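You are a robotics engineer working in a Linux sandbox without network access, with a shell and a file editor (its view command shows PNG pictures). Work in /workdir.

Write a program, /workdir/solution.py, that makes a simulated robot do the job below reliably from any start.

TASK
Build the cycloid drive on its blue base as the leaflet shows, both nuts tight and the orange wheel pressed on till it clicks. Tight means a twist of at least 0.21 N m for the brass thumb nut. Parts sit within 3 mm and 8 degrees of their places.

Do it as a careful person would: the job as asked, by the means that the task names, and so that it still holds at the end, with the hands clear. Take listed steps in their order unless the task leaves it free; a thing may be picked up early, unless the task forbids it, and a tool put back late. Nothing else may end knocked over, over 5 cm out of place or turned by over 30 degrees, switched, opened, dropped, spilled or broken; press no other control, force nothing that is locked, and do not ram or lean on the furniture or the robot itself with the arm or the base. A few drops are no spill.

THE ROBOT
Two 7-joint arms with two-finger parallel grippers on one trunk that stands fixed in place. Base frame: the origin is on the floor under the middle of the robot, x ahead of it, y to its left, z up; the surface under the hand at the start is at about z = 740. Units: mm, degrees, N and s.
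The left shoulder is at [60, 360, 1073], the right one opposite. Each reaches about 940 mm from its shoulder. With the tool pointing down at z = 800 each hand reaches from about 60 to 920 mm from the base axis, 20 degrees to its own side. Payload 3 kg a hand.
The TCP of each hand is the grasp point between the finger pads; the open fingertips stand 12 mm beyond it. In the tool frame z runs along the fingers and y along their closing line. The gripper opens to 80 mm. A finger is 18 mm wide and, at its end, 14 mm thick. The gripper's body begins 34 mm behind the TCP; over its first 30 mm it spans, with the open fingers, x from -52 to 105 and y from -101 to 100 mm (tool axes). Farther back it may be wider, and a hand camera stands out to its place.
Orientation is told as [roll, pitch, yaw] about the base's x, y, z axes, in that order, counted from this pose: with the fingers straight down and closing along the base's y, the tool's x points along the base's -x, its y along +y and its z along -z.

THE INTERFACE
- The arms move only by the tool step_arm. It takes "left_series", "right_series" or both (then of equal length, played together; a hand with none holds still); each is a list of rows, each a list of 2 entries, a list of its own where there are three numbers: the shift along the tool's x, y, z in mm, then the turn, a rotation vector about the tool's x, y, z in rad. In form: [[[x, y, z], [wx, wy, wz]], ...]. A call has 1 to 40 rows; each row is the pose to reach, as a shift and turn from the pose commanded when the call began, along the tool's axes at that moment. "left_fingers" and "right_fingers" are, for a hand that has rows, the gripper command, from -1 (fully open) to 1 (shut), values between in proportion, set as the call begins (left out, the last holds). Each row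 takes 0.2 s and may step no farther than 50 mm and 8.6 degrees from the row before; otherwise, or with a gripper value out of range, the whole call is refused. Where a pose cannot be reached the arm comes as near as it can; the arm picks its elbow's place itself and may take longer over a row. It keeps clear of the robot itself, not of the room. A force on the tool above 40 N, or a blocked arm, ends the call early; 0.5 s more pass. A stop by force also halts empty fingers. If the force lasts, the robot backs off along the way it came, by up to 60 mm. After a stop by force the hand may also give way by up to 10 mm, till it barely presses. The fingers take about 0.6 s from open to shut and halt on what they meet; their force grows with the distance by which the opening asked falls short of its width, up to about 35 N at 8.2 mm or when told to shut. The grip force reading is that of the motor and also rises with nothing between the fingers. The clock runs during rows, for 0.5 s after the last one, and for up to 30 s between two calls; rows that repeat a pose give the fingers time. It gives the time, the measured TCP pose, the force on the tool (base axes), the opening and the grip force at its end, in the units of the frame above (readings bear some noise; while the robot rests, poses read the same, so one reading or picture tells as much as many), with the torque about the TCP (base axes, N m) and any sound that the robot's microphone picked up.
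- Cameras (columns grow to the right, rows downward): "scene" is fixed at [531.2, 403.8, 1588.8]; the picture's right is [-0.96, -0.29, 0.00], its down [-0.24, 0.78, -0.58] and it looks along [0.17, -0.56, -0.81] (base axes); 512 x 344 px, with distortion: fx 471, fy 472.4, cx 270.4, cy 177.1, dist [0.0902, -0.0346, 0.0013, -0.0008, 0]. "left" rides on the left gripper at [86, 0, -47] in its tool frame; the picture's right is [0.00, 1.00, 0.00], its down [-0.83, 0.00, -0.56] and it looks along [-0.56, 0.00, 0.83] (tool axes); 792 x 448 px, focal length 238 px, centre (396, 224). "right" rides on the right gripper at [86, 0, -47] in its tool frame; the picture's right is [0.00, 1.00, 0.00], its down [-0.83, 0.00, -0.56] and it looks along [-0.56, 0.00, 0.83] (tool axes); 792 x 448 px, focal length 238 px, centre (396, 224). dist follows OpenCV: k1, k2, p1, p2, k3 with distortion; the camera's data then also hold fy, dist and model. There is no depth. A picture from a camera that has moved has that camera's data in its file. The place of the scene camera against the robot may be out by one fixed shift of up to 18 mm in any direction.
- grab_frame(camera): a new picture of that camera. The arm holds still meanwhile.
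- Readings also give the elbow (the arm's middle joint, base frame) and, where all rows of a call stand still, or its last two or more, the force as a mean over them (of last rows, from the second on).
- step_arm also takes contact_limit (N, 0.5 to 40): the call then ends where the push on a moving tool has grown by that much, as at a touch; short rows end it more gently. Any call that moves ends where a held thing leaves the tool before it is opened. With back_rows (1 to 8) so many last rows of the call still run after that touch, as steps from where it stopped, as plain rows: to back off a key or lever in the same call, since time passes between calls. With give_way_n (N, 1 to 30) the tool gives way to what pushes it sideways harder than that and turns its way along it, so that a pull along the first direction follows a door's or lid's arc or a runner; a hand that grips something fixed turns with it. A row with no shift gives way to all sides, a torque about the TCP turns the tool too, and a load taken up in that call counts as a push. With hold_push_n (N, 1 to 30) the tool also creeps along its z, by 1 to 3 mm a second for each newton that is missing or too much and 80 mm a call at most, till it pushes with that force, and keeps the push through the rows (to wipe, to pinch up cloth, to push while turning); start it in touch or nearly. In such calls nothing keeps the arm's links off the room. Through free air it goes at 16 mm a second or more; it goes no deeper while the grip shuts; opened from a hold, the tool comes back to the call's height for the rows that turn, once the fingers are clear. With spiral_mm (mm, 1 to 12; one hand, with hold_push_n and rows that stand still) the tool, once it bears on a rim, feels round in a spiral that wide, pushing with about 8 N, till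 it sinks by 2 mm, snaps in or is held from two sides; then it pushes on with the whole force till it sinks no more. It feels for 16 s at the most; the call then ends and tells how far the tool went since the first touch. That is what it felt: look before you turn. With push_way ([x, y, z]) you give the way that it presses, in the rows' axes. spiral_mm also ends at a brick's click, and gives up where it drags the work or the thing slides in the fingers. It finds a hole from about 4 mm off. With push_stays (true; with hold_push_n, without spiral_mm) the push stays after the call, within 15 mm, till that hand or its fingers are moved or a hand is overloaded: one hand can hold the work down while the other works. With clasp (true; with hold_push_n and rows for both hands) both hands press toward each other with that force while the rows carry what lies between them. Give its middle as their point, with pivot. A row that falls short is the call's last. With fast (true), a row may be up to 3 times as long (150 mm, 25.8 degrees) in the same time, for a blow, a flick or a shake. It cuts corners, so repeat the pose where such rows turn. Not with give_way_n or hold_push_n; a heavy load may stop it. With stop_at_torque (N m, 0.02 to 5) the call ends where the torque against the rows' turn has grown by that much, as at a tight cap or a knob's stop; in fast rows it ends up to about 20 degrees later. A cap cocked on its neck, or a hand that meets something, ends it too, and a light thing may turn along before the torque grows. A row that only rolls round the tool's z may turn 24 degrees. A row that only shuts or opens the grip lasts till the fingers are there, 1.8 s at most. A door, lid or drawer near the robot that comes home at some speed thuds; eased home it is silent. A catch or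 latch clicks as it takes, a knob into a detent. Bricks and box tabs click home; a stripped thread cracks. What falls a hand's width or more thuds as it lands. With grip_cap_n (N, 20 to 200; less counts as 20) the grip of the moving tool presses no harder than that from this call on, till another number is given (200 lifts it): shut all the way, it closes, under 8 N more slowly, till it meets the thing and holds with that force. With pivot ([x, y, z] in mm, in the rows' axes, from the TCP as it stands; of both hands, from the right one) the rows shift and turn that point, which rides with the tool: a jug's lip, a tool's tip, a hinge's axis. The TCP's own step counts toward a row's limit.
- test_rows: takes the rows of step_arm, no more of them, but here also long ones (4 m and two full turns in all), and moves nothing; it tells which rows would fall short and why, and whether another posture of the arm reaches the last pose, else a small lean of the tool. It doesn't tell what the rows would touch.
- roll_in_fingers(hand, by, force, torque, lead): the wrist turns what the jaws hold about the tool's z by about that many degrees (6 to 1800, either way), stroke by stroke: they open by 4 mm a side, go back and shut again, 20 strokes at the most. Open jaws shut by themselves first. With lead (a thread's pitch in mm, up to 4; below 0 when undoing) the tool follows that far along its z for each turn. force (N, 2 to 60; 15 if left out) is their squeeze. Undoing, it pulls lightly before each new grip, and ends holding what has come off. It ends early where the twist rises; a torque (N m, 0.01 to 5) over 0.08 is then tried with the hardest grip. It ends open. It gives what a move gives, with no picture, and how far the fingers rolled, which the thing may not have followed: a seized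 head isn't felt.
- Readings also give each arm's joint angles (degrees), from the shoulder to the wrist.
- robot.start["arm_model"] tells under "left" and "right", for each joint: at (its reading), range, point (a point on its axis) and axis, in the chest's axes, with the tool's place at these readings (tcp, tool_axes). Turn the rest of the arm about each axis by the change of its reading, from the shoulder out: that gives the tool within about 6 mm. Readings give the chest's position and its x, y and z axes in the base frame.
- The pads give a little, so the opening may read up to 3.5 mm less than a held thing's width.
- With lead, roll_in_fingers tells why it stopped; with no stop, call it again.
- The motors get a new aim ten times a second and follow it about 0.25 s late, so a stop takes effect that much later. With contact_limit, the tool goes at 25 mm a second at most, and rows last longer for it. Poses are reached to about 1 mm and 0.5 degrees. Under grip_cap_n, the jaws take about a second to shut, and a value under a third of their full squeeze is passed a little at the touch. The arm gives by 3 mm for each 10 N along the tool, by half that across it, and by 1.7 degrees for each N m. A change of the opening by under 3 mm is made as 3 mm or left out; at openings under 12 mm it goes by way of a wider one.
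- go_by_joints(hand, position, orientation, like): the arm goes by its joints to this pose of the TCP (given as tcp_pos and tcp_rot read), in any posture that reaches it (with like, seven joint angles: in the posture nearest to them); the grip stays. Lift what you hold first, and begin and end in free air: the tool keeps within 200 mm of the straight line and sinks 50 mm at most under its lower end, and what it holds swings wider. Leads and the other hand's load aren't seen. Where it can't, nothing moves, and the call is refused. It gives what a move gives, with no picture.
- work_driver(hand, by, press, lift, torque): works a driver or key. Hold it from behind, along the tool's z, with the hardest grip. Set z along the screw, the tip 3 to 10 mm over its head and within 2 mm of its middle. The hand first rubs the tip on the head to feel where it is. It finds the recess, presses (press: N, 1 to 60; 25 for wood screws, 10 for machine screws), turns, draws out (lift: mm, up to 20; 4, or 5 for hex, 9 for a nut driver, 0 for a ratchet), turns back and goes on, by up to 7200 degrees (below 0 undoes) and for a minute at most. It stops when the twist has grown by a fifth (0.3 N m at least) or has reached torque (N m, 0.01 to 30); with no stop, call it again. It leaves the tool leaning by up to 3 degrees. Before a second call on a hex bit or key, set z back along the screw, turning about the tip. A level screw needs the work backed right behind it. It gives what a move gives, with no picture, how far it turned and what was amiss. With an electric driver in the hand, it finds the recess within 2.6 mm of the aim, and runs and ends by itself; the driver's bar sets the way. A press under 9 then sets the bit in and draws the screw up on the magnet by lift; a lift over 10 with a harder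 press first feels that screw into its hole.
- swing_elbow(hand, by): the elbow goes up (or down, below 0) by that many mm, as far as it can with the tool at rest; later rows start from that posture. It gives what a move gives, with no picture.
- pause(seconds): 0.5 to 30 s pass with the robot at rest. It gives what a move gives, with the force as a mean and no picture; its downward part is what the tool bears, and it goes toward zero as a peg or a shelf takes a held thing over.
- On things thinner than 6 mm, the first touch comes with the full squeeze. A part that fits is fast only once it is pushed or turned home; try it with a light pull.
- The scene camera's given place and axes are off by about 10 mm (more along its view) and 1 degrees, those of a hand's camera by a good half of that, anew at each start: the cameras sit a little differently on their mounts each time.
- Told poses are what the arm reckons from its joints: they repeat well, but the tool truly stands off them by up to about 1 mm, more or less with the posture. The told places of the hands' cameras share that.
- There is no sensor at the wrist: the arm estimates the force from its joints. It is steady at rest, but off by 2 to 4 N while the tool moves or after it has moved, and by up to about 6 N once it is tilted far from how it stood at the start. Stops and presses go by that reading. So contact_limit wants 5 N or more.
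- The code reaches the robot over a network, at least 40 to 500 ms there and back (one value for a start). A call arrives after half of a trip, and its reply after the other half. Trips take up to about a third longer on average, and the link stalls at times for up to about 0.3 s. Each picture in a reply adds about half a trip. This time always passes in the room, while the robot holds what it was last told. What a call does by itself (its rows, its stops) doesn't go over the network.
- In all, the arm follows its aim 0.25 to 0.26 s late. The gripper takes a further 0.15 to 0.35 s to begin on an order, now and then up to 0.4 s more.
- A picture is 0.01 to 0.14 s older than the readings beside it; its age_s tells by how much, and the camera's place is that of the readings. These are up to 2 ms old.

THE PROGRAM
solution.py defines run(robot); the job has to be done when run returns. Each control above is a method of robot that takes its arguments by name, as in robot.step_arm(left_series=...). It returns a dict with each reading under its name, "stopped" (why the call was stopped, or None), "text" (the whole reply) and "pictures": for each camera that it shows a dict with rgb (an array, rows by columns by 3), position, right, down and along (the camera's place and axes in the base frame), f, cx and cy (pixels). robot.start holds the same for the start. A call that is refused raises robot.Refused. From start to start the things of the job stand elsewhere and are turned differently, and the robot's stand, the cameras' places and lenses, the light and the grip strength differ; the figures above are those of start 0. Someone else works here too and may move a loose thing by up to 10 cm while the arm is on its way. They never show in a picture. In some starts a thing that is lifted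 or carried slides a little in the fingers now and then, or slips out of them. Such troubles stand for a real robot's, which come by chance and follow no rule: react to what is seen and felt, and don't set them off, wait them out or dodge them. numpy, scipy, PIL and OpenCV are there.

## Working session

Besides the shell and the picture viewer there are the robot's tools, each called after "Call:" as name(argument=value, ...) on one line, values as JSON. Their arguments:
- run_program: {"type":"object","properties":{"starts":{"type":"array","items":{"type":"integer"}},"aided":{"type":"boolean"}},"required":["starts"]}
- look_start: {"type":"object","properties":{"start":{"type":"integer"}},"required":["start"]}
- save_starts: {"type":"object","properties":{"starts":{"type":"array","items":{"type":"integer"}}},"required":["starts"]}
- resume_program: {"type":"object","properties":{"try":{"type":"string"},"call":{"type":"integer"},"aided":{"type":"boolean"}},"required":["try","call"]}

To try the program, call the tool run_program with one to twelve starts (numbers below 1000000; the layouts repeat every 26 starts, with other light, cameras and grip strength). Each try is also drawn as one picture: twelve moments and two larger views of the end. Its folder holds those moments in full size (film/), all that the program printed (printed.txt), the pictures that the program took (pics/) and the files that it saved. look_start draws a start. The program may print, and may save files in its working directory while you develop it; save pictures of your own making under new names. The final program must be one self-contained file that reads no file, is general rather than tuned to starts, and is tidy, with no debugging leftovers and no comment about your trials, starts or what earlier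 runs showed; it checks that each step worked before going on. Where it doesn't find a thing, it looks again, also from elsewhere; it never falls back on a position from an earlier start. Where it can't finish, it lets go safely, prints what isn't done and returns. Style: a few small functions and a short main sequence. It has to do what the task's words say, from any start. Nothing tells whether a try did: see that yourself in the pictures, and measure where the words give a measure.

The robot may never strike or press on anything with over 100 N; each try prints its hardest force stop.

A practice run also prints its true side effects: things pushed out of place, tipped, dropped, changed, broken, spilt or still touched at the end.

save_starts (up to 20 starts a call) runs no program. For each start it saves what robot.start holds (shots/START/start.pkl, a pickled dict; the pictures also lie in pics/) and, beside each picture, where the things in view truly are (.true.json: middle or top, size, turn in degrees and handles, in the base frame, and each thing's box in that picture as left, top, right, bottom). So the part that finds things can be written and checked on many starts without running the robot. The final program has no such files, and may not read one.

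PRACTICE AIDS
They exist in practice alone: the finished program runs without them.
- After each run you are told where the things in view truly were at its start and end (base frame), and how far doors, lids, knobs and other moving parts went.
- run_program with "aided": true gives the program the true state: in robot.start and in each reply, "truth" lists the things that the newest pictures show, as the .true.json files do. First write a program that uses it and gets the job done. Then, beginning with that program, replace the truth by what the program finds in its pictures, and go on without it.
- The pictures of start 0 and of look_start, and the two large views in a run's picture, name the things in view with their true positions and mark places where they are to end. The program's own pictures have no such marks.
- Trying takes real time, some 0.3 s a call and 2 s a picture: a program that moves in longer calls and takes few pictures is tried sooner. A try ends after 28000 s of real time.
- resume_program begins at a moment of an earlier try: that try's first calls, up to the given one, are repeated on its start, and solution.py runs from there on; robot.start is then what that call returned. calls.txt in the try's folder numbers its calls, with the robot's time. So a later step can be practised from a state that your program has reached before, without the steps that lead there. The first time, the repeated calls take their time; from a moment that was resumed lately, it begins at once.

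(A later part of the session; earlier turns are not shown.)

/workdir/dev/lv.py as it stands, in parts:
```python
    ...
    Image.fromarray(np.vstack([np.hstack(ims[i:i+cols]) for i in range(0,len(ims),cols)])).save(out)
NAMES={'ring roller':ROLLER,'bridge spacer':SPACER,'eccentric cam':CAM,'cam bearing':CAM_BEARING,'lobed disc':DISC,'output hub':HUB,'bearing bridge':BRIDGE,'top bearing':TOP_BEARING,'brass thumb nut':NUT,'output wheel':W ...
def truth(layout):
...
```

```bash
cd /workdir && for r in 110 112 107; do echo "== $r"; grep -E "^# (PLAY|HELD|LIES|SLIPPED|lie|plan|faint|agreed|close <(fallen |upturned )?nut|clear|new)" runs/030_start$r/log.txt | sed -n '/PLAY/,$p' | cut -c1-260; done
```

```text
== 110
# PLAY edge
# plan right <nut [670.63 -49.77 745.61] 0.0 s0.94> [ 791.69 -107.07  835.43] 0 20.00 100.00 1.64 0 0
# lie <nut [670.24 -50.26 745.6 ] 0.0 s0.90> 1.45 <fallen nut [666.28 -53.19 745.61] 21.4 s0.64> 0.64 <upturned nut [674.03 -48.82 745.61] 0.0 s0.84> 0.86 <fallen nut [666.28 -53.19 745.61] 201.4 s0.64> 0.64
# close <nut [670.24 -50.26 745.6 ] 0.0 s0.90> [-0.39 -0.49 -0.  ]
# HELD [([790.0, -247.0, 837.0], 0, -80.0), ([670.0, -50.0, 895.0], 0, 180.0)]
# LIES [([790.0, -247.0, 837.0], 0, -80.0), ([670.0, -50.0, 895.0], 0, 180.0)]
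# PLAY drop
# plan None
# new <wheel [ 630.6 -394.4  745.6] 0.0 s0.88> <nut [671.38 -49.87 745.61] 0.0 s0.93>
# plan right <nut [671.38 -49.87 745.61] 0.0 s0.93> [ 791.69 -107.07  835.43] 0 0.00 100.00 2.00 0 0
# lie <nut [670.36 -49.9  745.6 ] 0.0 s0.88> 1.44 <fallen nut [665.77 -48.97 745.6 ] 4.4 s0.66> 0.68 <upturned nut [674.29 -49.89 745.61] 0.0 s0.90> 0.93 <fallen nut [665.77 -48.97 745.6 ] 184.4 s0.66> 0.66
# close <nut [670.36 -49.9  745.6 ] 0.0 s0.88> [-1.02 -0.03 -0.  ]
# HELD [([790.0, -247.0, 837.0], 0, -80.0), ([671.0, -49.0, 895.0], 0, 180.0)]
# LIES [([790.0, -247.0, 837.0], 0, -80.0), ([673.0, 68.0, 753.0], 0, 30.0)]
# PLAY edge
# plan None
# new <wheel [ 630.43 -394.54  745.6 ] 0.0 s0.87>
# new <nut [673.27  67.93 745.6 ] 0.0 s0.93>
# plan right <nut [673.27  67.93 745.6 ] 0.0 s0.93> [ 791.69 -107.07  835.43] 0 72.00 100.00 2.00 0 0
# lie <nut [673.03  67.27 745.6 ] 0.0 s0.93> 1.46 <fallen nut [671.04  63.59 745.6 ] 75.9 s0.57> 0.58 <upturned nut [674.41  70.89 745.61] 0.0 s0.87> 0.86 <fallen nut [671.04  63.59 745.6 ] 255.9 s0.57> 0.54
# close <nut [673.03  67.27 745.6 ] 0.0 s0.93> [-0.24 -0.66 -0.  ]
# HELD [([790.0, -247.0, 837.0], 0, -80.0), ([673.0, 67.0, 895.0], 0, 29.0)]
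# LIES [([790.0, -247.0, 837.0], 0, -80.0), ([653.0, 88.0, 753.0], 0, -107.0)]
# PLAY drop
# plan None
# new <wheel [ 630.44 -394.69  745.6 ] 0.0 s0.86>
# new <nut [653.67  87.96 745.6 ] 0.0 s0.91>
# plan right <nut [653.67  87.96 745.6 ] 0.0 s0.91> [ 791.69 -107.07  835.43] 0 88.00 100.00 2.00 0 0
# lie <nut [653.33  87.3  745.6 ] 0.0 s0.89> 1.41 <fallen nut [652.5   82.82 745.6 ] -86.8 s0.67> 0.66 <upturned nut [653.56  90.64 745.61] 0.0 s0.87> 0.87 <fallen nut [652.5   82.82 745.6 ] 93.2 s0.67> 0.68
# close <nut [653.33  87.3  745.6 ] 0.0 s0.89> [-0.35 -0.65 -0.  ]
# HELD [([790.0, -247.0, 837.0], 0, -80.0), ([653.0, 88.0, 894.0], 1, -107.0)]
# LIES [([790.0, -247.0, 837.0], 0, -80.0), ([597.0, 50.0, 757.0], 163, 20.0)]
# PLAY drop
# plan None
# new <wheel [ 630.41 -394.51  745.6 ] 0.0 s0.88>
# new <nut [596.53  50.1  745.6 ] 0.0 s0.82>
# plan right <nut [596.53  50.1  745.6 ] 0.0 s0.82> [617.19  21.46 745.6 ] -8 0.00 -24.00 11.04 7.00 0
# lie <nut [594.71  49.99 745.6 ] 0.0 s0.65> 0.84 <fallen nut [590.8   50.78 745.6 ] 7.6 s0.58> 0.58 <upturned nut [598.36  50.11 745.6 ] 0.0 s0.78> 0.61 <fallen nut [590.8   50.78 745.6 ] 187.6 s0.58> 0.57
# close <nut [594.71  49.99 745.6 ] 0.0 s0.65> [-1.83 -0.11 -0.  ]
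# plan right <nut [617.19  21.46 745.6 ] -23.7 s0.00> [ 791.69 -107.07  835.43] 0 28.00 100.00 3.20 0 0
# lie <nut [613.54  19.43 745.6 ] -23.7 s0.59> 0.75 <fallen nut [609.79  18.78 745.6 ] 28.2 s0.53> 0.54 <upturned nut [616.96  20.9  745.6 ] -23.7 s0.92> 1.16 <fallen nut [609.79  18.78 745.6 ] 208.2 s0.53> 0.51
# close <upturned nut [616.96  20.9  745.6 ] -23.7 s0.92> [-0.23 -0.56 -0.  ]
# plan right <upturned nut [616.96  20.9  745.6 ] -23.7 s0.00> [617.19  21.46 745.6 ] 28 164.00 -24.00 35.44 0 -72
# lie <nut [622.49  19.75 745.6 ] -23.7 s0.54> 0.39 <fallen nut [625.74  19.68 745.6 ] 0.0 s0.42> 0.37 <upturned nut [617.46  21.   745.61] -23.7 s0.87> 1.37 <fallen nut [625.74  19.68 745.6 ] 180.0 s0.42> 0.39
# close <upturned nut [617.46  21.   745.61] -23.7 s0.87> [0.5 0.1 0. ]
# plan right <fallen nut [605.73  26.56 745.6 ] -24.0 s0.00> [617.19  21.46 745.6 ] -8 -20.00 -24.00 12.47 7.00 0
# lie <nut [612.94  22.84 745.6 ] -26.1 s0.59> 0.50 <fallen nut [610.2   24.09 745.6 ] -26.1 s0.73> 1.10 <upturned nut [616.58  21.71 745.6 ] -26.1 s0.64> 0.63 <fallen nut [610.2   24.09 745.6 ] 153.9 s0.73> 0.75
# close <fallen nut [610.2   24.09 745.6 ] -26.1 s0.73> [ 4.47 -2.47 -0.  ]
# plan right <fallen nut [617.19  21.46 745.6 ] -29.8 s0.00> [617.19  21.46 745.6 ] 28 -36.00 -24.00 42.49 0 -72
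# lie <nut [620.7   20.73 745.6 ] -34.0 s0.82> 0.82 <fallen nut [618.07  23.4  745.6 ] -56.0 s0.59> 0.75 <upturned nut [625.78  17.86 745.6 ] -34.0 s0.63> 0.64 <fallen nut [618.07  23.4  745.6 ] 124.0 s0.59> 0.59
# close <nut [620.7   20.73 745.6 ] -34.0 s0.82> [ 3.51 -0.72 -0.  ]
# plan right <nut [620.7   20.73 745.6 ] -34.0 s0.00> [ 791.69 -107.07  835.43] 0 -32.00 100.00 2.72 0 0
# lie <nut [621.83  20.77 745.6 ] -34.0 s0.63> 0.75 <fallen nut [617.99  23.69 745.6 ] -22.1 s0.66> 0.93 <upturned nut [624.66  19.29 745.6 ] -34.0 s0.76> 0.73 <fallen nut [617.99  23.69 745.6 ] 157.9 s0.66> 0.66
# close <fallen nut [617.99  23.69 745.6 ] -22.1 s0.66> [-2.7   2.96 -0.  ]
# plan right <fallen nut [617.99  23.69 745.6 ] -22.1 s0.00> [617.19  21.46 745.6 ] 0 -28.00 -28.00 1.85 7.00 0
# lie <nut [621.33  21.19 745.6 ] -23.6 s0.78> 0.85 <fallen nut [617.86  24.02 745.6 ] -23.6 s0.68> 1.04 <upturned nut [624.92  19.19 745.6 ] -23.6 s0.83> 0.78 <fallen nut [617.86  24.02 745.6 ] 156.4 s0.68> 0.68
# close <fallen nut [617.86  24.02 745.6 ] -23.6 s0.68> [-0.13  0.33 -0.  ]
# plan right <fallen nut [617.19  21.46 745.6 ] -23.6 s0.00> [617.19  21.46 745.6 ] 0 -24.00 -28.00 1.93 7.00 0
# lie <nut [620.49  18.05 745.6 ] -27.6 s0.78> 0.84 <fallen nut [617.06  20.24 745.6 ] -27.1 s0.72> 1.11 <upturned nut [624.34  16.92 745.6 ] -27.6 s0.75> 0.73 <fallen nut [617.06  20.24 745.6 ] 152.9 s0.72> 0.72
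# close <fallen nut [617.06  20.24 745.6 ] -27.1 s0.72> [-0.13 -1.21 -0.  ]
# plan right <fallen nut [617.19  21.46 745.6 ] -30.9 s0.00> [617.19  21.46 745.6 ] 28 -36.00 -24.00 42.41 0 -72
# lie <nut [618.94  18.84 745.6 ] -38.7 s0.74> 0.74 <fallen nut [616.76  20.76 745.6 ] -20.5 s0.61> 0.89 <upturned nut [623.98  15.61 745.61] -38.7 s0.72> 0.73 <fallen nut [616.76  20.76 745.6 ] 159.5 s0.61> 0.60
# close <fallen nut [616.76  20.76 745.6 ] -20.5 s0.61> [-0.43 -0.69 -0.  ]
# plan right <fallen nut [616.76  20.76 745.6 ] -20.5 s0.00> [617.19  21.46 745.6 ] 0 -24.00 -28.00 2.09 7.00 0
# lie <nut [620.2   18.92 745.6 ] -33.2 s0.70> 0.69 <fallen nut [616.79  21.14 745.6 ] -33.4 s0.69> 1.03 <upturned nut [623.89  17.65 745.6 ] -33.2 s0.83> 0.81 <fallen nut [616.79  21.14 745.6 ] 146.6 s0.69> 0.68
# close <fallen nut [616.79  21.14 745.6 ] -33.4 s0.69> [ 0.03  0.37 -0.  ]
# plan right <fallen nut [616.79  21.14 745.6 ] -33.4 s0.00> [617.19  21.46 745.6 ] 28 -36.00 -24.00 42.51 0 -72
# lie <nut [619.2   18.76 745.6 ] -35.8 s0.82> 0.81 <fallen nut [616.63  20.57 745.6 ] -17.1 s0.67> 0.90 <upturned nut [624.17  15.63 745.6 ] -35.8 s0.71> 0.72 <fallen nut [616.63  20.57 745.6 ] 162.9 s0.67> 0.66
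# close <fallen nut [616.63  20.57 745.6 ] -17.1 s0.67> [-0.16 -0.57 -0.  ]
# plan right <fallen nut [616.63  20.57 745.6 ] -17.1 s0.00> [617.19  21.46 745.6 ] 0 -24.00 -28.00 2.09 7.00 0
# lie <nut [620.31  18.69 745.6 ] -31.1 s0.79> 0.79 <fallen nut [616.94  20.91 745.6 ] -32.7 s0.75> 1.14 <upturned nut [624.16  17.31 745.6 ] -31.1 s0.78> 0.77 <fallen nut [616.94  20.91 745.6 ] 147.3 s0.75> 0.74
# close <fallen nut [616.94  20.91 745.6 ] -32.7 s0.75> [ 0.32  0.34 -0.  ]
# plan right <fallen nut [616.94  20.91 745.6 ] -32.7 s0.00> [617.19  21.46 745.6 ] 28 -36.00 -24.00 42.52 0 -72
# lie <nut [619.17  18.81 745.6 ] -26.1 s0.85> 0.85 <fallen nut [616.75  20.67 745.6 ] -17.5 s0.69> 0.92 <upturned nut [624.4   15.64 745.6 ] -26.1 s0.75> 0.75 <fallen nut [616.75  20.67 745.6 ] 162.5 s0.69> 0.68
# close <fallen nut [616.75  20.67 745.6 ] -17.5 s0.69> [-0.19 -0.24 -0.  ]
# plan right <fallen nut [616.75  20.67 745.6 ] -17.5 s0.00> [617.19  21.46 745.6 ] 0 -24.00 -28.00 2.09 7.00 0
# lie <nut [620.43  18.6  745.6 ] -31.2 s0.70> 0.69 <fallen nut [616.45  21.14 745.6 ] -32.0 s0.70> 1.10 <upturned nut [623.47  17.67 745.6 ] -31.2 s0.80> 0.79 <fallen nut [616.45  21.14 745.6 ] 148.0 s0.70> 0.72
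# close <fallen nut [616.45  21.14 745.6 ] -32.0 s0.70> [-0.3   0.47 -0.  ]
# plan right <fallen nut [616.45  21.14 745.6 ] -32.0 s0.00> [617.19  21.46 745.6 ] 28 -36.00 -24.00 42.54 0 -72
# lie <nut [619.73  19.23 745.6 ] -32.9 s0.77> 0.78 <fallen nut [616.9   20.83 745.6 ] -16.4 s0.69> 0.93 <upturned nut [624.49  15.68 745.6 ] -32.9 s0.84> 0.85 <fallen nut [616.9   20.83 745.6 ] 163.6 s0.69> 0.67
# close <fallen nut [616.9   20.83 745.6 ] -16.4 s0.69> [ 0.45 -0.31 -0.  ]
== 112
# PLAY edge
# plan right <nut [ 669.82 -151.72  746.2 ] 0.0 s0.95> [ 790.94 -207.32  835.78] 0 12.00 100.00 1.76 0 0
# lie <nut [ 669.89 -150.89  746.2 ] 0.0 s0.93> 1.50 <fallen nut [ 665.42 -151.48  746.2 ] 17.6 s0.67> 0.68 <upturned nut [ 673.75 -149.94  746.2 ] 0.0 s0.90> 0.90 <fallen nut [ 665.42 -151.48  746.2 ] 197.6 s0.67> 0.65
# close <nut [ 669.89 -150.89  746.2 ] 0.0 s0.93> [ 0.08  0.83 -0.  ]
# HELD [([790.0, -346.0, 837.0], 0, -79.0), ([670.0, -150.0, 895.0], 0, 180.0)]
# LIES [([790.0, -346.0, 837.0], 0, -79.0), ([643.0, -149.0, 753.0], 0, -137.0)]
# PLAY drop
# plan None
# new <wheel [ 635.19 -481.54  746.2 ] 0.0 s0.89> <nut [ 642.63 -150.76  746.2 ] 0.0 s0.97>
# plan right <nut [ 642.63 -150.76  746.2 ] 0.0 s0.97> [ 790.94 -207.32  835.78] 0 0.00 100.00 2.00 0 0
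# lie <nut [ 642.37 -149.67  746.2 ] 0.0 s0.94> 1.49 <fallen nut [ 637.74 -149.    746.2 ] 3.9 s0.69> 0.70 <upturned nut [ 646.22 -149.29  746.2 ] 0.0 s0.91> 0.91 <fallen nut [ 637.74 -149.    746.2 ] 183.9 s0.69> 0.68
# close <nut [ 642.37 -149.67  746.2 ] 0.0 s0.94> [-0.26  1.08 -0.  ]
# HELD [([790.0, -346.0, 837.0], 0, -79.0), ([643.0, -150.0, 895.0], 0, -137.0)]
# LIES [([790.0, -346.0, 837.0], 0, -79.0), ([621.0, -123.0, 753.0], 180, -6.0)]
# PLAY edge
# plan None
# new <wheel [ 635.22 -481.28  746.2 ] 0.0 s0.89>
# new <nut [ 620.54 -123.6   746.2 ] 0.0 s0.87>
# plan right <nut [ 620.54 -123.6   746.2 ] 0.0 s0.87> [ 790.94 -207.32  835.78] 0 0.00 100.00 2.00 0 0
# lie <nut [ 617.96 -123.72  746.2 ] 0.0 s0.75> 1.05 <fallen nut [ 612.85 -122.74  746.2 ] 5.1 s0.64> 0.67 <upturned nut [ 620.98 -123.78  746.2 ] 0.0 s0.94> 1.15 <fallen nut [ 612.85 -122.74  746.2 ] 185.1 s0.64> 0.63
# close <upturned nut [ 620.98 -123.78  746.2 ] 0.0 s0.94> [ 0.44 -0.18 -0.  ]
# plan right <upturned nut [ 620.98 -123.78  746.2 ] 0.0 s0.87> [ 617.26 -126.23  746.2 ] 28 156.00 0.00 34.24 0 -72
# lie <nut [ 626.96 -125.89  746.2 ] 0.0 s0.39> 0.22 <fallen nut [ 630.18 -126.13  746.2 ] -6.1 s0.42> 0.39 <upturned nut [ 622.12 -123.89  746.2 ] 0.0 s0.83> 1.28 <fallen nut [ 630.18 -126.13  746.2 ] 173.9 s0.42> 0.41
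# close <upturned nut [ 622.12 -123.89  746.2 ] 0.0 s0.83> [ 1.14 -0.12  0.  ]
# plan right <fallen nut [ 605.11 -126.23  746.2 ] 0.0 s0.00> [ 617.26 -126.23  746.2 ] 28 0.00 0.00 41.05 0 -72
# lie <nut [ 614.05 -140.67  746.2 ] 3.2 s0.56> 0.56 <fallen nut [ 590.56 -134.43  746.2 ] -100.2 s0.25> 0.29 <upturned nut [ 595.49 -132.26  746.2 ] 3.2 s0.07> 0.07 <fallen nut [ 590.56 -134.43  746.2 ] 79.8 s0.25> 0.44
# close <nut [ 614.05 -140.67  746.2 ] 3.2 s0.56> [  8.94 -14.43   0.  ]
# plan right <nut [ 614.05 -140.67  746.2 ] 3.2 s0.00> [ 790.94 -207.32  835.78] 0 0.00 100.00 2.00 0 0
# lie <nut [ 614.36 -140.35  746.2 ] 3.2 s0.70> 0.88 <fallen nut [ 610.65 -140.22  746.2 ] 1.8 s0.73> 1.06 <upturned nut [ 618.44 -139.99  746.2 ] 3.2 s0.67> 0.67 <fallen nut [ 610.65 -140.22  746.2 ] 181.8 s0.73> 0.73
# close <fallen nut [ 610.65 -140.22  746.2 ] 1.8 s0.73> [-3.4   0.45 -0.  ]
# plan right <fallen nut [ 610.65 -140.22  746.2 ] 1.8 s0.00> [ 617.3  -142.23  746.2 ] 28 0.00 0.00 41.06 0 -72
# lie <nut [ 614.12 -140.16  746.2 ] -6.0 s0.77> 0.76 <fallen nut [ 610.54 -139.81  746.2 ] -18.4 s0.69> 0.99 <upturned nut [ 619.89 -139.85  746.2 ] -6.0 s0.65> 0.64 <fallen nut [ 610.54 -139.81  746.2 ] 161.6 s0.69> 0.68
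# close <fallen nut [ 610.54 -139.81  746.2 ] -18.4 s0.69> [-0.11  0.41 -0.  ]
# plan right <fallen nut [ 610.54 -139.81  746.2 ] -18.4 s0.00> [ 617.3  -142.23  746.2 ] 28 -12.00 0.00 41.54 0 -72
# lie <nut [ 614.56 -140.5   746.2 ] -25.1 s0.53> 0.53 <fallen nut [ 610.11 -138.9   746.2 ] -35.1 s0.61> 0.73 <upturned nut [ 619.37 -141.37  746.2 ] -25.1 s0.47> 0.47 <fallen nut [ 610.11 -138.9   746.2 ] 144.9 s0.61> 0.61
# close <fallen nut [ 610.11 -138.9   746.2 ] -35.1 s0.61> [-0.43  0.92 -0.  ]
# plan right <fallen nut [ 610.11 -138.9   746.2 ] -35.1 s0.00> [ 617.3  -142.23  746.2 ] 28 -32.00 0.00 52.50 0 -72
# lie <nut [ 616.96 -143.34  746.2 ] -43.4 s0.46> 0.47 <fallen nut [ 610.76 -141.41  746.2 ] 8.8 s0.70> 1.09 <upturned nut [ 620.01 -143.82  746.2 ] -43.4 s0.42> 0.44 <fallen nut [ 610.76 -141.41  746.2 ] 188.8 s0.70> 0.69
# close <fallen nut [ 610.76 -141.41  746.2 ] 8.8 s0.70> [ 0.65 -2.52 -0.  ]
# plan right <fallen nut [ 610.76 -141.41  746.2 ] 8.8 s0.00> [ 617.3  -142.23  746.2 ] 28 4.00 0.00 41.87 0 -72
# lie <nut [ 613.82 -140.03  746.2 ] 13.5 s0.73> 0.73 <fallen nut [ 610.36 -140.03  746.2 ] -13.6 s0.63> 0.90 <upturned nut [ 619.5  -139.32  746.2 ] 13.5 s0.63> 0.63 <fallen nut [ 610.36 -140.03  746.2 ] 166.4 s0.63> 0.62
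# close <fallen nut [ 610.36 -140.03  746.2 ] -13.6 s0.63> [-0.4   1.38 -0.  ]
# plan right <fallen nut [ 610.36 -140.03  746.2 ] -13.6 s0.00> [ 617.3  -142.23  746.2 ] 28 -8.00 0.00 41.47 0 -72
# lie <nut [ 613.7 -141.1  746.2] -21.7 s0.46> 0.46 <fallen nut [ 611.   -140.63  746.2 ] 12.5 s0.58> 0.89 <upturned nut [ 619.76 -141.29  746.2 ] -21.7 s0.45> 0.44 <fallen nut [ 611.   -140.63  746.2 ] 192.5 s0.58> 0.57
# close <fallen nut [ 611.   -140.63  746.2 ] 12.5 s0.58> [ 0.64 -0.6  -0.  ]
# plan right <fallen nut [ 611.   -140.63  746.2 ] 12.5 s0.00> [ 617.3  -142.23  746.2 ] 28 8.00 0.00 41.56 0 -72
# lie <nut [ 613.95 -139.8   746.2 ] 10.0 s0.73> 0.72 <fallen nut [ 610.52 -139.94  746.2 ] -9.9 s0.60> 0.91 <upturned nut [ 619.35 -138.76  746.2 ] 10.0 s0.59> 0.59 <fallen nut [ 610.52 -139.94  746.2 ] 170.1 s0.60> 0.59
# close <fallen nut [ 610.52 -139.94  746.2 ] -9.9 s0.60> [-0.48  0.69 -0.  ]
# plan right <fallen nut [ 610.52 -139.94  746.2 ] -9.9 s0.00> [ 617.3  -142.23  746.2 ] 28 -4.00 0.00 41.41 0 -72
# lie <nut [ 613.76 -141.06  746.19] -17.1 s0.52> 0.51 <fallen nut [ 610.4  -140.04  746.19] -21.3 s0.60> 0.87 <upturned nut [ 619.43 -140.98  746.19] -17.1 s0.64> 0.63 <fallen nut [ 610.4  -140.04  746.19] 158.7 s0.60> 0.60
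# close <fallen nut [ 610.4  -140.04  746.19] -21.3 s0.60> [-0.12 -0.1  -0.  ]
# plan right <fallen nut [ 610.4  -140.04  746.19] -21.3 s0.00> [ 617.3  -142.23  746.2 ] 28 -16.00 0.00 41.66 0 -72
# lie <nut [ 615.11 -141.    746.19] -31.7 s0.42> 0.42 <fallen nut [ 610.14 -140.44  746.19] 13.9 s0.74> 1.06 <upturned nut [ 619.12 -141.89  746.19] -31.7 s0.45> 0.44 <fallen nut [ 610.14 -140.44  746.19] 193.9 s0.74> 0.73
# close <fallen nut [ 610.14 -140.44  746.19] 13.9 s0.74> [-0.26 -0.4  -0.  ]
# plan right <fallen nut [ 610.14 -140.44  746.19] 13.9 s0.00> [ 617.3  -142.23  746.2 ] 28 8.00 0.00 41.75 0 -72
# lie <nut [ 613.92 -139.92  746.19] 13.9 s0.70> 0.69 <fallen nut [ 610.63 -140.14  746.19] -10.8 s0.61> 0.93 <upturned nut [ 619.39 -138.82  746.19] 13.9 s0.61> 0.60 <fallen nut [ 610.63 -140.14  746.19] 169.2 s0.61> 0.60
# close <fallen nut [ 610.63 -140.14  746.19] -10.8 s0.61> [ 0.49  0.3  -0.  ]
# plan right <fallen nut [ 610.63 -140.14  746.19] -10.8 s0.00> [ 617.3  -142.23  746.2 ] 28 -4.00 0.00 41.43 0 -72
# lie <nut [ 613.56 -140.76  746.19] -20.2 s0.54> 0.54 <fallen nut [ 610.07 -139.73  746.19] -22.4 s0.57> 0.82 <upturned nut [ 619.29 -140.73  746.19] -20.2 s0.68> 0.67 <fallen nut [ 610.07 -139.73  746.19] 157.6 s0.57> 0.57
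# close <fallen nut [ 610.07 -139.73  746.19] -22.4 s0.57> [-0.56  0.41 -0.  ]
# plan right <fallen nut [ 610.07 -139.73  746.19] -22.4 s0.00> [ 617.3  -142.23  746.2 ] 28 -16.00 0.00 41.68 0 -72
# lie <nut [ 615.43 -141.25  746.19] -33.6 s0.45> 0.45 <fallen nut [ 610.39 -140.53  746.19] 12.7 s0.73> 1.05 <upturned nut [ 617.37 -144.    746.19] -33.6 s0.47> 0.47 <fallen nut [ 610.39 -140.53  746.19] 192.7 s0.73> 0.71
# close <fallen nut [ 610.39 -140.53  746.19] 12.7 s0.73> [ 0.32 -0.79 -0.  ]
== 107
# PLAY edge
# plan right <nut [669.13 -49.67 745.69] 0.0 s0.91> [ 786.89 -107.04  835.34] 0 20.00 100.00 1.64 0 0
# lie <nut [669.31 -50.75 745.69] 0.0 s0.92> 1.47 <fallen nut [665.3  -53.42 745.69] 19.2 s0.68> 0.69 <upturned nut [673.1  -49.37 745.69] 0.0 s0.94> 0.94 <fallen nut [665.3  -53.42 745.69] 199.2 s0.68> 0.67
# close <nut [669.31 -50.75 745.69] 0.0 s0.92> [ 0.18 -1.08 -0.  ]
# HELD [([790.0, -246.0, 837.0], 0, -81.0), ([671.0, -50.0, 895.0], 0, 180.0)]
# LIES [([790.0, -246.0, 837.0], 0, -81.0), ([671.0, -50.0, 895.0], 0, 180.0)]
# PLAY drop
# plan None
# new <wheel [ 619.87 -416.57  745.69] 0.0 s0.90> <nut [669.52 -49.95 745.69] 0.0 s0.91>
# plan right <nut [669.52 -49.95 745.69] 0.0 s0.91> [ 786.89 -107.04  835.34] 0 0.00 100.00 2.00 0 0
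# lie <nut [669.88 -50.71 745.69] 0.0 s0.88> 1.42 <fallen nut [665.18 -51.68 745.69] -2.1 s0.69> 0.71 <upturned nut [673.96 -50.67 745.69] 0.0 s0.88> 0.88 <fallen nut [665.18 -51.68 745.69] 177.9 s0.69> 0.68
# close <nut [669.88 -50.71 745.69] 0.0 s0.88> [ 0.36 -0.75 -0.  ]
# HELD [([790.0, -246.0, 837.0], 0, -81.0), ([671.0, -52.0, 895.0], 0, 180.0)]
# LIES [([790.0, -246.0, 837.0], 0, -81.0), ([696.0, -344.0, 753.0], 180, -27.0)]
# PLAY edge
# plan None
# new <wheel [ 620.07 -416.72  745.69] 0.0 s0.87> <nut [ 693.1  -343.89  745.69] 0.0 s0.93>
# plan right <nut [ 693.1  -343.89  745.69] 0.0 s0.93> [ 786.89 -107.04  835.34] 0 0.00 100.00 2.00 0 0
# lie <nut [ 691.98 -344.58  745.69] 0.0 s0.65> 0.80 <fallen nut [ 686.98 -345.49  745.69] -2.7 s0.62> 0.61 <upturned nut [ 694.98 -344.12  745.69] 0.0 s0.93> 1.16 <fallen nut [ 686.98 -345.49  745.69] 177.3 s0.62> 0.60
# close <upturned nut [ 694.98 -344.12  745.69] 0.0 s0.93> [ 1.89 -0.23 -0.  ]
# plan right <upturned nut [ 694.98 -344.12  745.69] 0.0 s0.93> [ 696.51 -347.1   745.69] -44 -36.00 -36.00 47.82 0 72
# lie <nut [ 694.34 -343.26  745.69] 0.0 s0.78> 1.12 <fallen nut [ 698.77 -344.04  745.69] -25.8 s0.25> 0.57 <upturned nut [ 695.31 -344.04  745.69] 0.0 s0.92> 1.29 <fallen nut [ 698.77 -344.04  745.69] 154.2 s0.25> 0.12
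# close <upturned nut [ 695.31 -344.04  745.69] 0.0 s0.92> [ 0.33  0.09 -0.  ]
# plan right <fallen nut [ 706.43 -354.31  745.69] 144.0 s0.00> [ 712.51 -347.06  745.69] -44 -40.00 0.00 44.88 0 72
# lie <nut [ 701.88 -356.59  745.69] 139.3 s0.41> 0.33 <fallen nut [ 699.72 -353.23  745.69] 139.4 s0.60> 0.73 <upturned nut [ 702.16 -356.93  745.69] 139.3 s0.40> 0.31 <fallen nut [ 699.72 -353.23  745.69] 319.4 s0.60> 0.58
# close <fallen nut [ 699.72 -353.23  745.69] 139.4 s0.60> [-6.71  1.08 -0.  ]
# plan right <nut [ 715.92 -347.06  745.69] 180.0 s0.00> [ 786.89 -107.04  835.34] 0 0.00 100.00 2.00 0 0
# lie <nut [ 712.69 -346.56  745.69] 180.0 s0.92> 1.46 <fallen nut [ 708.11 -347.22  745.69] 180.2 s0.66> 0.65 <upturned nut [ 716.53 -346.44  745.69] 180.0 s0.82> 0.82 <fallen nut [ 708.11 -347.22  745.69] 360.2 s0.66> 0.68
# close <nut [ 712.69 -346.56  745.69] 180.0 s0.92> [-3.24  0.5  -0.  ]
# HELD [([790.0, -246.0, 837.0], 0, -81.0), ([714.0, -347.0, 895.0], 0, -167.0)]
# SLIPPED the nut left the fingers
# PLAY drop
# plan None
# new <wheel [ 619.83 -416.68  745.69] 0.0 s0.89> <nut [ 671.48 -351.72  745.69] 0.0 s0.89>
# plan right <nut [ 671.48 -351.72  745.69] 0.0 s0.89> [ 786.89 -107.04  835.34] 0 0.00 100.00 2.00 0 0
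# lie <nut [ 669.43 -352.52  745.69] 0.0 s0.55> 0.68 <fallen nut [ 665.34 -350.72  745.69] 8.0 s0.59> 0.62 <upturned nut [ 673.44 -352.22  745.69] 0.0 s0.94> 1.21 <fallen nut [ 665.34 -350.72  745.69] 188.0 s0.59> 0.57
# close <upturned nut [ 673.44 -352.22  745.69] 0.0 s0.94> [ 1.96 -0.5  -0.  ]
# plan right <upturned nut [ 673.44 -352.22  745.69] 0.0 s0.89> [ 680.51 -347.14  745.69] -44 -92.00 -92.00 49.52 0 72
# lie <nut [ 673.9  -350.63  745.69] 0.0 s0.77> 1.16 <fallen nut [ 671.71 -354.76  745.69] 78.0 s0.27> 0.24 <upturned nut [ 673.76 -351.9   745.69] 0.0 s0.94> 1.38 <fallen nut [ 671.71 -354.76  745.69] 258.0 s0.27> 0.63
# close <upturned nut [ 673.76 -351.9   745.69] 0.0 s0.94> [ 0.31  0.32 -0.  ]
# plan right <fallen nut [ 680.09 -359.3   745.69] 88.0 s0.00> [ 680.55 -363.14  745.69] -44 -92.00 -92.00 47.68 0 72
# lie <nut [ 681.34 -356.88  745.69] 91.3 s0.36> 0.19 <fallen nut [ 682.17 -353.1   745.69] 91.3 s0.75> 0.90 <upturned nut [ 680.99 -357.26  745.69] 91.3 s0.38> 0.21 <fallen nut [ 682.17 -353.1   745.69] 271.3 s0.75> 0.78
# close <fallen nut [ 682.17 -353.1   745.69] 91.3 s0.75> [ 2.08  6.2  -0.  ]
# plan right <nut [ 680.44 -366.35  745.69] 88.0 s0.00> [ 786.89 -107.04  835.34] 0 -92.00 100.00 3.84 0 0
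# lie <nut [ 680.13 -361.91  745.69] 88.0 s0.84> 1.40 <fallen nut [ 681.13 -357.97  745.69] 90.2 s0.52> 0.50 <upturned nut [ 679.92 -365.85  745.69] 88.0 s0.62> 0.59 <fallen nut [ 681.13 -357.97  745.69] 270.2 s0.52> 0.52
# close <nut [ 680.13 -361.91  745.69] 88.0 s0.84> [-0.32  4.44 -0.  ]
# HELD [([790.0, -246.0, 837.0], 0, -81.0), ([680.0, -363.0, 895.0], 0, -41.0)]
# LIES [([790.0, -246.0, 837.0], 0, -81.0), ([684.0, 2.0, 753.0], 0, 91.0)]
# PLAY drop
# plan None
# new <wheel [ 620.05 -417.01  745.69] 0.0 s0.89>
# new <nut [683.53   1.25 745.69] 0.0 s0.94>
# plan right <nut [683.53   1.25 745.69] 0.0 s0.94> [ 786.89 -107.04  835.34] 0 0.00 100.00 2.00 0 0
# lie <nut [682.76   1.47 745.69] 0.0 s0.91> 1.47 <fallen nut [678.17   0.55 745.69] 0.3 s0.66> 0.68 <upturned nut [686.77   1.69 745.69] 0.0 s0.86> 0.86 <fallen nut [678.17   0.55 745.69] 180.3 s0.66> 0.65
# close <nut [682.76   1.47 745.69] 0.0 s0.91> [-0.76  0.22 -0.  ]
# HELD [([790.0, -246.0, 837.0], 0, -81.0), ([683.0, 1.0, 895.0], 0, 91.0)]
# LIES [([790.0, -246.0, 837.0], 0, -81.0), ([704.0, -62.0, 753.0], 180, 170.0)]
# plan None
# new <wheel [ 620.05 -416.82  745.69] 0.0 s0.89> <nut [700.57 -67.46 745.69] 0.0 s0.90>
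# plan right <nut [700.57 -67.46 745.69] 0.0 s0.90> [ 786.89 -107.04  835.34] 0 -4.00 100.00 2.16 0 0
# lie <nut [700.14 -62.72 745.69] 0.0 s0.66> 0.81 <fallen nut [695.24 -60.37 745.69] -0.6 s0.60> 0.64 <upturned nut [703.21 -62.42 745.69] 0.0 s0.94> 1.13 <fallen nut [695.24 -60.37 745.69] 179.4 s0.60> 0.58
# close <upturned nut [703.21 -62.42 745.69] 0.0 s0.94> [ 2.64  5.04 -0.  ]
# plan right <upturned nut [703.21 -62.42 745.69] 0.0 s0.90> [695.79 -59.1  745.69] 28 -28.00 96.00 34.80 0 -72
# lie <nut [698.36 -60.68 745.69] 0.0 s0.43> 0.25 <fallen nut [695.62 -59.95 745.69] -13.6 s0.40> 0.41 <upturned nut [703.39 -62.62 745.69] 0.0 s0.89> 1.11 <fallen nut [695.62 -59.95 745.69] 166.4 s0.40> 0.33
# close <upturned nut [703.39 -62.62 745.69] 0.0 s0.89> [ 0.18 -0.2   0.  ]
# plan right <fallen nut [697.06 -71.2  745.69] 96.0 s0.00> [695.83 -75.1  745.69] -4 96.00 -4.00 6.16 7.00 0
# lie <nut [702.3  -61.18 745.69] 97.3 s0.76> 0.86 <fallen nut [701.66 -65.24 745.69] 97.7 s0.65> 0.99 <upturned nut [701.82 -57.23 745.69] 97.3 s0.72> 0.75 <fallen nut [701.66 -65.24 745.69] 277.7 s0.65> 0.63
# close <fallen nut [701.66 -65.24 745.69] 97.7 s0.65> [ 4.59  5.96 -0.  ]
# plan right <fallen nut [695.83 -75.1  745.69] -2.3 s0.00> [695.83 -75.1  745.69] 28 -4.00 92.00 46.65 0 -72
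# lie <nut [699.46 -73.78 745.69] -8.5 s0.76> 0.76 <fallen nut [695.97 -73.17 745.69] -24.0 s0.62> 0.98 <upturned nut [705.09 -73.92 745.69] -8.5 s0.71> 0.71 <fallen nut [695.97 -73.17 745.69] 156.0 s0.62> 0.62
# close <fallen nut [695.97 -73.17 745.69] -24.0 s0.62> [ 0.14  1.93 -0.  ]
# plan right <fallen nut [695.97 -73.17 745.69] -24.0 s0.00> [695.83 -75.1  745.69] 28 -20.00 92.00 47.30 0 -72
# lie <nut [701.48 -75.29 745.69] -10.3 s0.33> 0.33 <fallen nut [696.45 -74.03 745.69] 5.4 s0.69> 1.06 <upturned nut [704.65 -76.51 745.69] -10.3 s0.39> 0.39 <fallen nut [696.45 -74.03 745.69] 185.4 s0.69> 0.67
# close <fallen nut [696.45 -74.03 745.69] 5.4 s0.69> [ 0.48 -0.86 -0.  ]
# plan right <fallen nut [696.45 -74.03 745.69] 5.4 s0.00> [695.83 -75.1  745.69] 28 0.00 92.00 46.99 0 -72
# lie <nut [699.82 -73.66 745.69] -3.5 s0.82> 0.82 <fallen nut [696.85 -73.55 745.69] -14.4 s0.59> 1.00 <upturned nut [705.6  -73.64 745.69] -3.5 s0.62> 0.61 <fallen nut [696.85 -73.55 745.69] 165.6 s0.59> 0.59
# close <fallen nut [696.85 -73.55 745.69] -14.4 s0.59> [ 0.4   0.49 -0.  ]
# plan right <fallen nut [696.85 -73.55 745.69] -14.4 s0.00> [695.83 -75.1  745.69] 28 -8.00 92.00 46.92 0 -72
# lie <nut [699.59 -74.14 745.69] -3.5 s0.70> 0.70 <fallen nut [695.44 -72.35 745.69] -34.6 s0.49> 0.65 <upturned nut [704.74 -74.7  745.69] -3.5 s0.57> 0.57 <fallen nut [695.44 -72.35 745.69] 145.4 s0.49> 0.48
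# close <nut [699.59 -74.14 745.69] -3.5 s0.70> [ 2.74 -0.59 -0.  ]
# plan right <nut [699.59 -74.14 745.69] -3.5 s0.00> [ 786.89 -107.04  835.34] 0 -8.00 100.00 2.16 0 0
# lie <nut [700.1  -73.71 745.69] -3.5 s0.68> 0.69 <fallen nut [696.33 -74.11 745.69] -0.6 s0.68> 0.96 <upturned nut [704.16 -74.15 745.69] -3.5 s0.77> 0.76 <fallen nut [696.33 -74.11 745.69] 179.4 s0.68> 0.69
# close <fallen nut [696.33 -74.11 745.69] -0.6 s0.68> [-3.26  0.02 -0.  ]
# plan right <fallen nut [696.33 -74.11 745.69] -0.6 s0.00> [695.83 -75.1  745.69] 28 -4.00 92.00 46.76 0 -72
# lie <nut [699.08 -74.05 745.69] 2.5 s0.71> 0.71 <fallen nut [695.08 -72.63 745.69] -33.8 s0.49> 0.69 <upturned nut [704.99 -74.13 745.69] 2.5 s0.62> 0.61 <fallen nut [695.08 -72.63 745.69] 146.2 s0.49> 0.48
# close <nut [699.08 -74.05 745.69] 2.5 s0.71> [ 2.75  0.06 -0.  ]
# plan right <nut [699.08 -74.05 745.69] 2.5 s0.00> [ 786.89 -107.04  835.34] 0 -4.00 100.00 2.08 0 0
# lie <nut [699.76 -73.48 745.69] 2.5 s0.72> 0.70 <fallen nut [695.3  -73.91 745.69] -8.8 s0.62> 0.88 <upturned nut [703.63 -73.87 745.69] 2.5 s0.75> 0.72 <fallen nut [695.3  -73.91 745.69] 171.2 s0.62> 0.62
# close <fallen nut [695.3  -73.91 745.69] -8.8 s0.62> [-3.78  0.14 -0.  ]
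# plan right <fallen nut [695.3  -73.91 745.69] -8.8 s0.00> [695.83 -75.1  745.69] 28 -4.00 92.00 46.69 0 -72
# lie <nut [699.74 -73.94 745.69] -7.8 s0.77> 0.76 <fallen nut [696.31 -73.52 745.69] -21.4 s0.56> 0.89 <upturned nut [705.41 -74.11 745.69] -7.8 s0.64> 0.64 <fallen nut [696.31 -73.52 745.69] 158.6 s0.56> 0.54
# close <fallen nut [696.31 -73.52 745.69] -21.4 s0.56> [ 1.01  0.39 -0.  ]
# plan right <fallen nut [696.31 -73.52 745.69] -21.4 s0.00> [695.83 -75.1  745.69] 28 -16.00 92.00 47.17 0 -72
# lie <nut [700.08 -73.96 745.69] -9.8 s0.50> 0.50 <fallen nut [696.48 -73.77 745.68] 6.2 s0.64> 0.99 <upturned nut [704.89 -75.51 745.68] -9.8 s0.47> 0.47 <fallen nut [696.48 -73.77 745.68] 186.2 s0.64> 0.61
# close <fallen nut [696.48 -73.77 745.68] 6.2 s0.64> [ 0.17 -0.26 -0.  ]
# plan right <fallen nut [696.48 -73.77 745.68] 6.2 s0.00> [695.83 -75.1  745.69] 28 0.00 92.00 46.94 0 -72
# lie <nut [699.47 -73.48 745.68] 8.2 s0.78> 0.78 <fallen nut [696.   -73.4  745.68] -20.7 s0.58> 0.96 <upturned nut [705.22 -73.76 745.68] 8.2 s0.73> 0.73 <fallen nut [696.   -73.4  745.68] 159.3 s0.58> 0.57
# close <fallen nut [696.   -73.4  745.68] -20.7 s0.58> [-0.48  0.37 -0.  ]
# plan right <fallen nut [696.   -73.4  745.68] -20.7 s0.00> [695.83 -75.1  745.69] 28 -16.00 92.00 47.27 0 -72
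# lie <nut [700.75 -74.95 745.68] -7.2 s0.50> 0.50 <fallen nut [696.41 -74.31 745.68] 6.5 s0.62> 0.97 <upturned nut [704.79 -76.07 745.68] -7.2 s0.53> 0.52 <fallen nut [696.41 -74.31 745.68] 186.5 s0.62> 0.59
# close <fallen nut [696.41 -74.31 745.68] 6.5 s0.62> [ 0.42 -0.91 -0.  ]
# plan right <fallen nut [696.41 -74.31 745.68] 6.5 s0.00> [695.83 -75.1  745.69] 28 0.00 92.00 46.96 0 -72
# lie <nut [699.85 -73.48 745.68] 8.6 s0.87> 0.86 <fallen nut [696.44 -73.34 745.68] -19.4 s0.63> 0.99 <upturned nut [705.62 -73.72 745.68] 8.6 s0.64> 0.64 <fallen nut [696.44 -73.34 745.68] 160.6 s0.63> 0.64
# close <fallen nut [696.44 -73.34 745.68] -19.4 s0.63> [ 0.02  0.97 -0.  ]
```

```bash
cd /workdir && for r in 110 112 107; do echo "== $r"; grep " take " runs/030_start$r/log.txt | tail -1 | grep -o "o [0-9. ]*$"; grep -B2 -E "^# TRUTH" runs/030_start$r/log.txt | grep -E "^#" | paste - - | sed 's/bearing //;s/brass th//' | cut -c1-200; done
```

```text
== 110
o 27.3 23.9 
# stroke 98.00 28.00 0.19	# TRUTH [('', [791.0, -176.0], -90.0), ('', [791.0, -245.0], -69.0)]
# stroke 93.00 23.00 0.29	# TRUTH [('', [791.0, -176.0], -90.0), ('', [791.0, -245.0], -70.0)]
# stroke 88.00 18.00 0.12	# TRUTH [('', [791.0, -176.0], -90.0), ('', [791.0, -246.0], -71.0)]
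# stroke 83.00 13.00 0.10	# TRUTH [('', [791.0, -176.0], -90.0), ('', [791.0, -246.0], -71.0)]
# stroke 78.00 8.00 -0.02	# TRUTH [('', [791.0, -176.0], -91.0), ('', [790.0, -246.0], -74.0)]
# stroke 73.00 3.00 0.04	# TRUTH [('', [791.0, -176.0], -91.0), ('', [789.0, -246.0], -76.0)]
# stroke 98.00 28.00 -0.05	# TRUTH [('', [791.0, -177.0], -91.0), ('', [790.0, -246.0], -78.0)]
# stroke 93.00 23.00 0.07	# TRUTH [('', [791.0, -177.0], -91.0), ('', [790.0, -247.0], -80.0)]
# stroke 88.00 18.00 0.20	# TRUTH [('', [792.0, -177.0], -91.0), ('', [790.0, -247.0], -80.0)]
== 112
o 27.0 34.1 
# stroke 92.00 22.00 0.25	# TRUTH [('', [791.0, -276.0], -90.0), ('', [790.0, -346.0], -75.0)]
# stroke 87.00 17.00 0.10	# TRUTH [('', [791.0, -276.0], -90.0), ('', [790.0, -346.0], -76.0)]
# stroke 82.00 12.00 0.16	# TRUTH [('', [791.0, -276.0], -90.0), ('', [790.0, -346.0], -76.0)]
# stroke 77.00 7.00 0.09	# TRUTH [('', [791.0, -276.0], -90.0), ('', [790.0, -346.0], -77.0)]
# stroke 72.00 2.00 -0.03	# TRUTH [('', [791.0, -276.0], -90.0), ('', [790.0, -346.0], -77.0)]
# stroke 67.00 -3.00 0.21	# TRUTH [('', [791.0, -276.0], -91.0), ('', [789.0, -346.0], -78.0)]
# stroke 92.00 22.00 0.30	# TRUTH [('', [791.0, -276.0], -91.0), ('', [789.0, -346.0], -79.0)]
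# stroke 87.00 17.00 0.24	# TRUTH [('', [791.0, -276.0], -91.0), ('', [789.0, -346.0], -79.0)]
# stroke 82.00 12.00 0.12	# TRUTH [('', [791.0, -276.0], -91.0), ('', [790.0, -346.0], -79.0)]
== 107
# stroke 98.00 28.00 0.20	# TRUTH [('', [789.0, -176.0], -89.0), ('', [790.0, -246.0], -75.0)]
# stroke 93.00 23.00 0.47	# TRUTH [('', [789.0, -176.0], -89.0), ('', [790.0, -246.0], -76.0)]
# stroke 88.00 18.00 0.31	# TRUTH [('', [789.0, -176.0], -89.0), ('', [790.0, -246.0], -77.0)]
# stroke 83.00 13.00 0.25	# TRUTH [('', [789.0, -176.0], -89.0), ('', [790.0, -246.0], -78.0)]
# stroke 78.00 8.00 0.24	# TRUTH [('', [789.0, -176.0], -90.0), ('', [790.0, -246.0], -79.0)]
# stroke 73.00 3.00 0.15	# TRUTH [('', [789.0, -176.0], -90.0), ('', [790.0, -246.0], -79.0)]
# stroke 98.00 28.00 0.07	# TRUTH [('', [790.0, -176.0], -90.0), ('', [790.0, -246.0], -80.0)]
# stroke 93.00 23.00 0.18	# TRUTH [('', [790.0, -176.0], -90.0), ('', [790.0, -246.0], -80.0)]
# stroke 88.00 18.00 0.41	# TRUTH [('', [790.0, -176.0], -90.0), ('', [790.0, -246.0], -81.0)]
```

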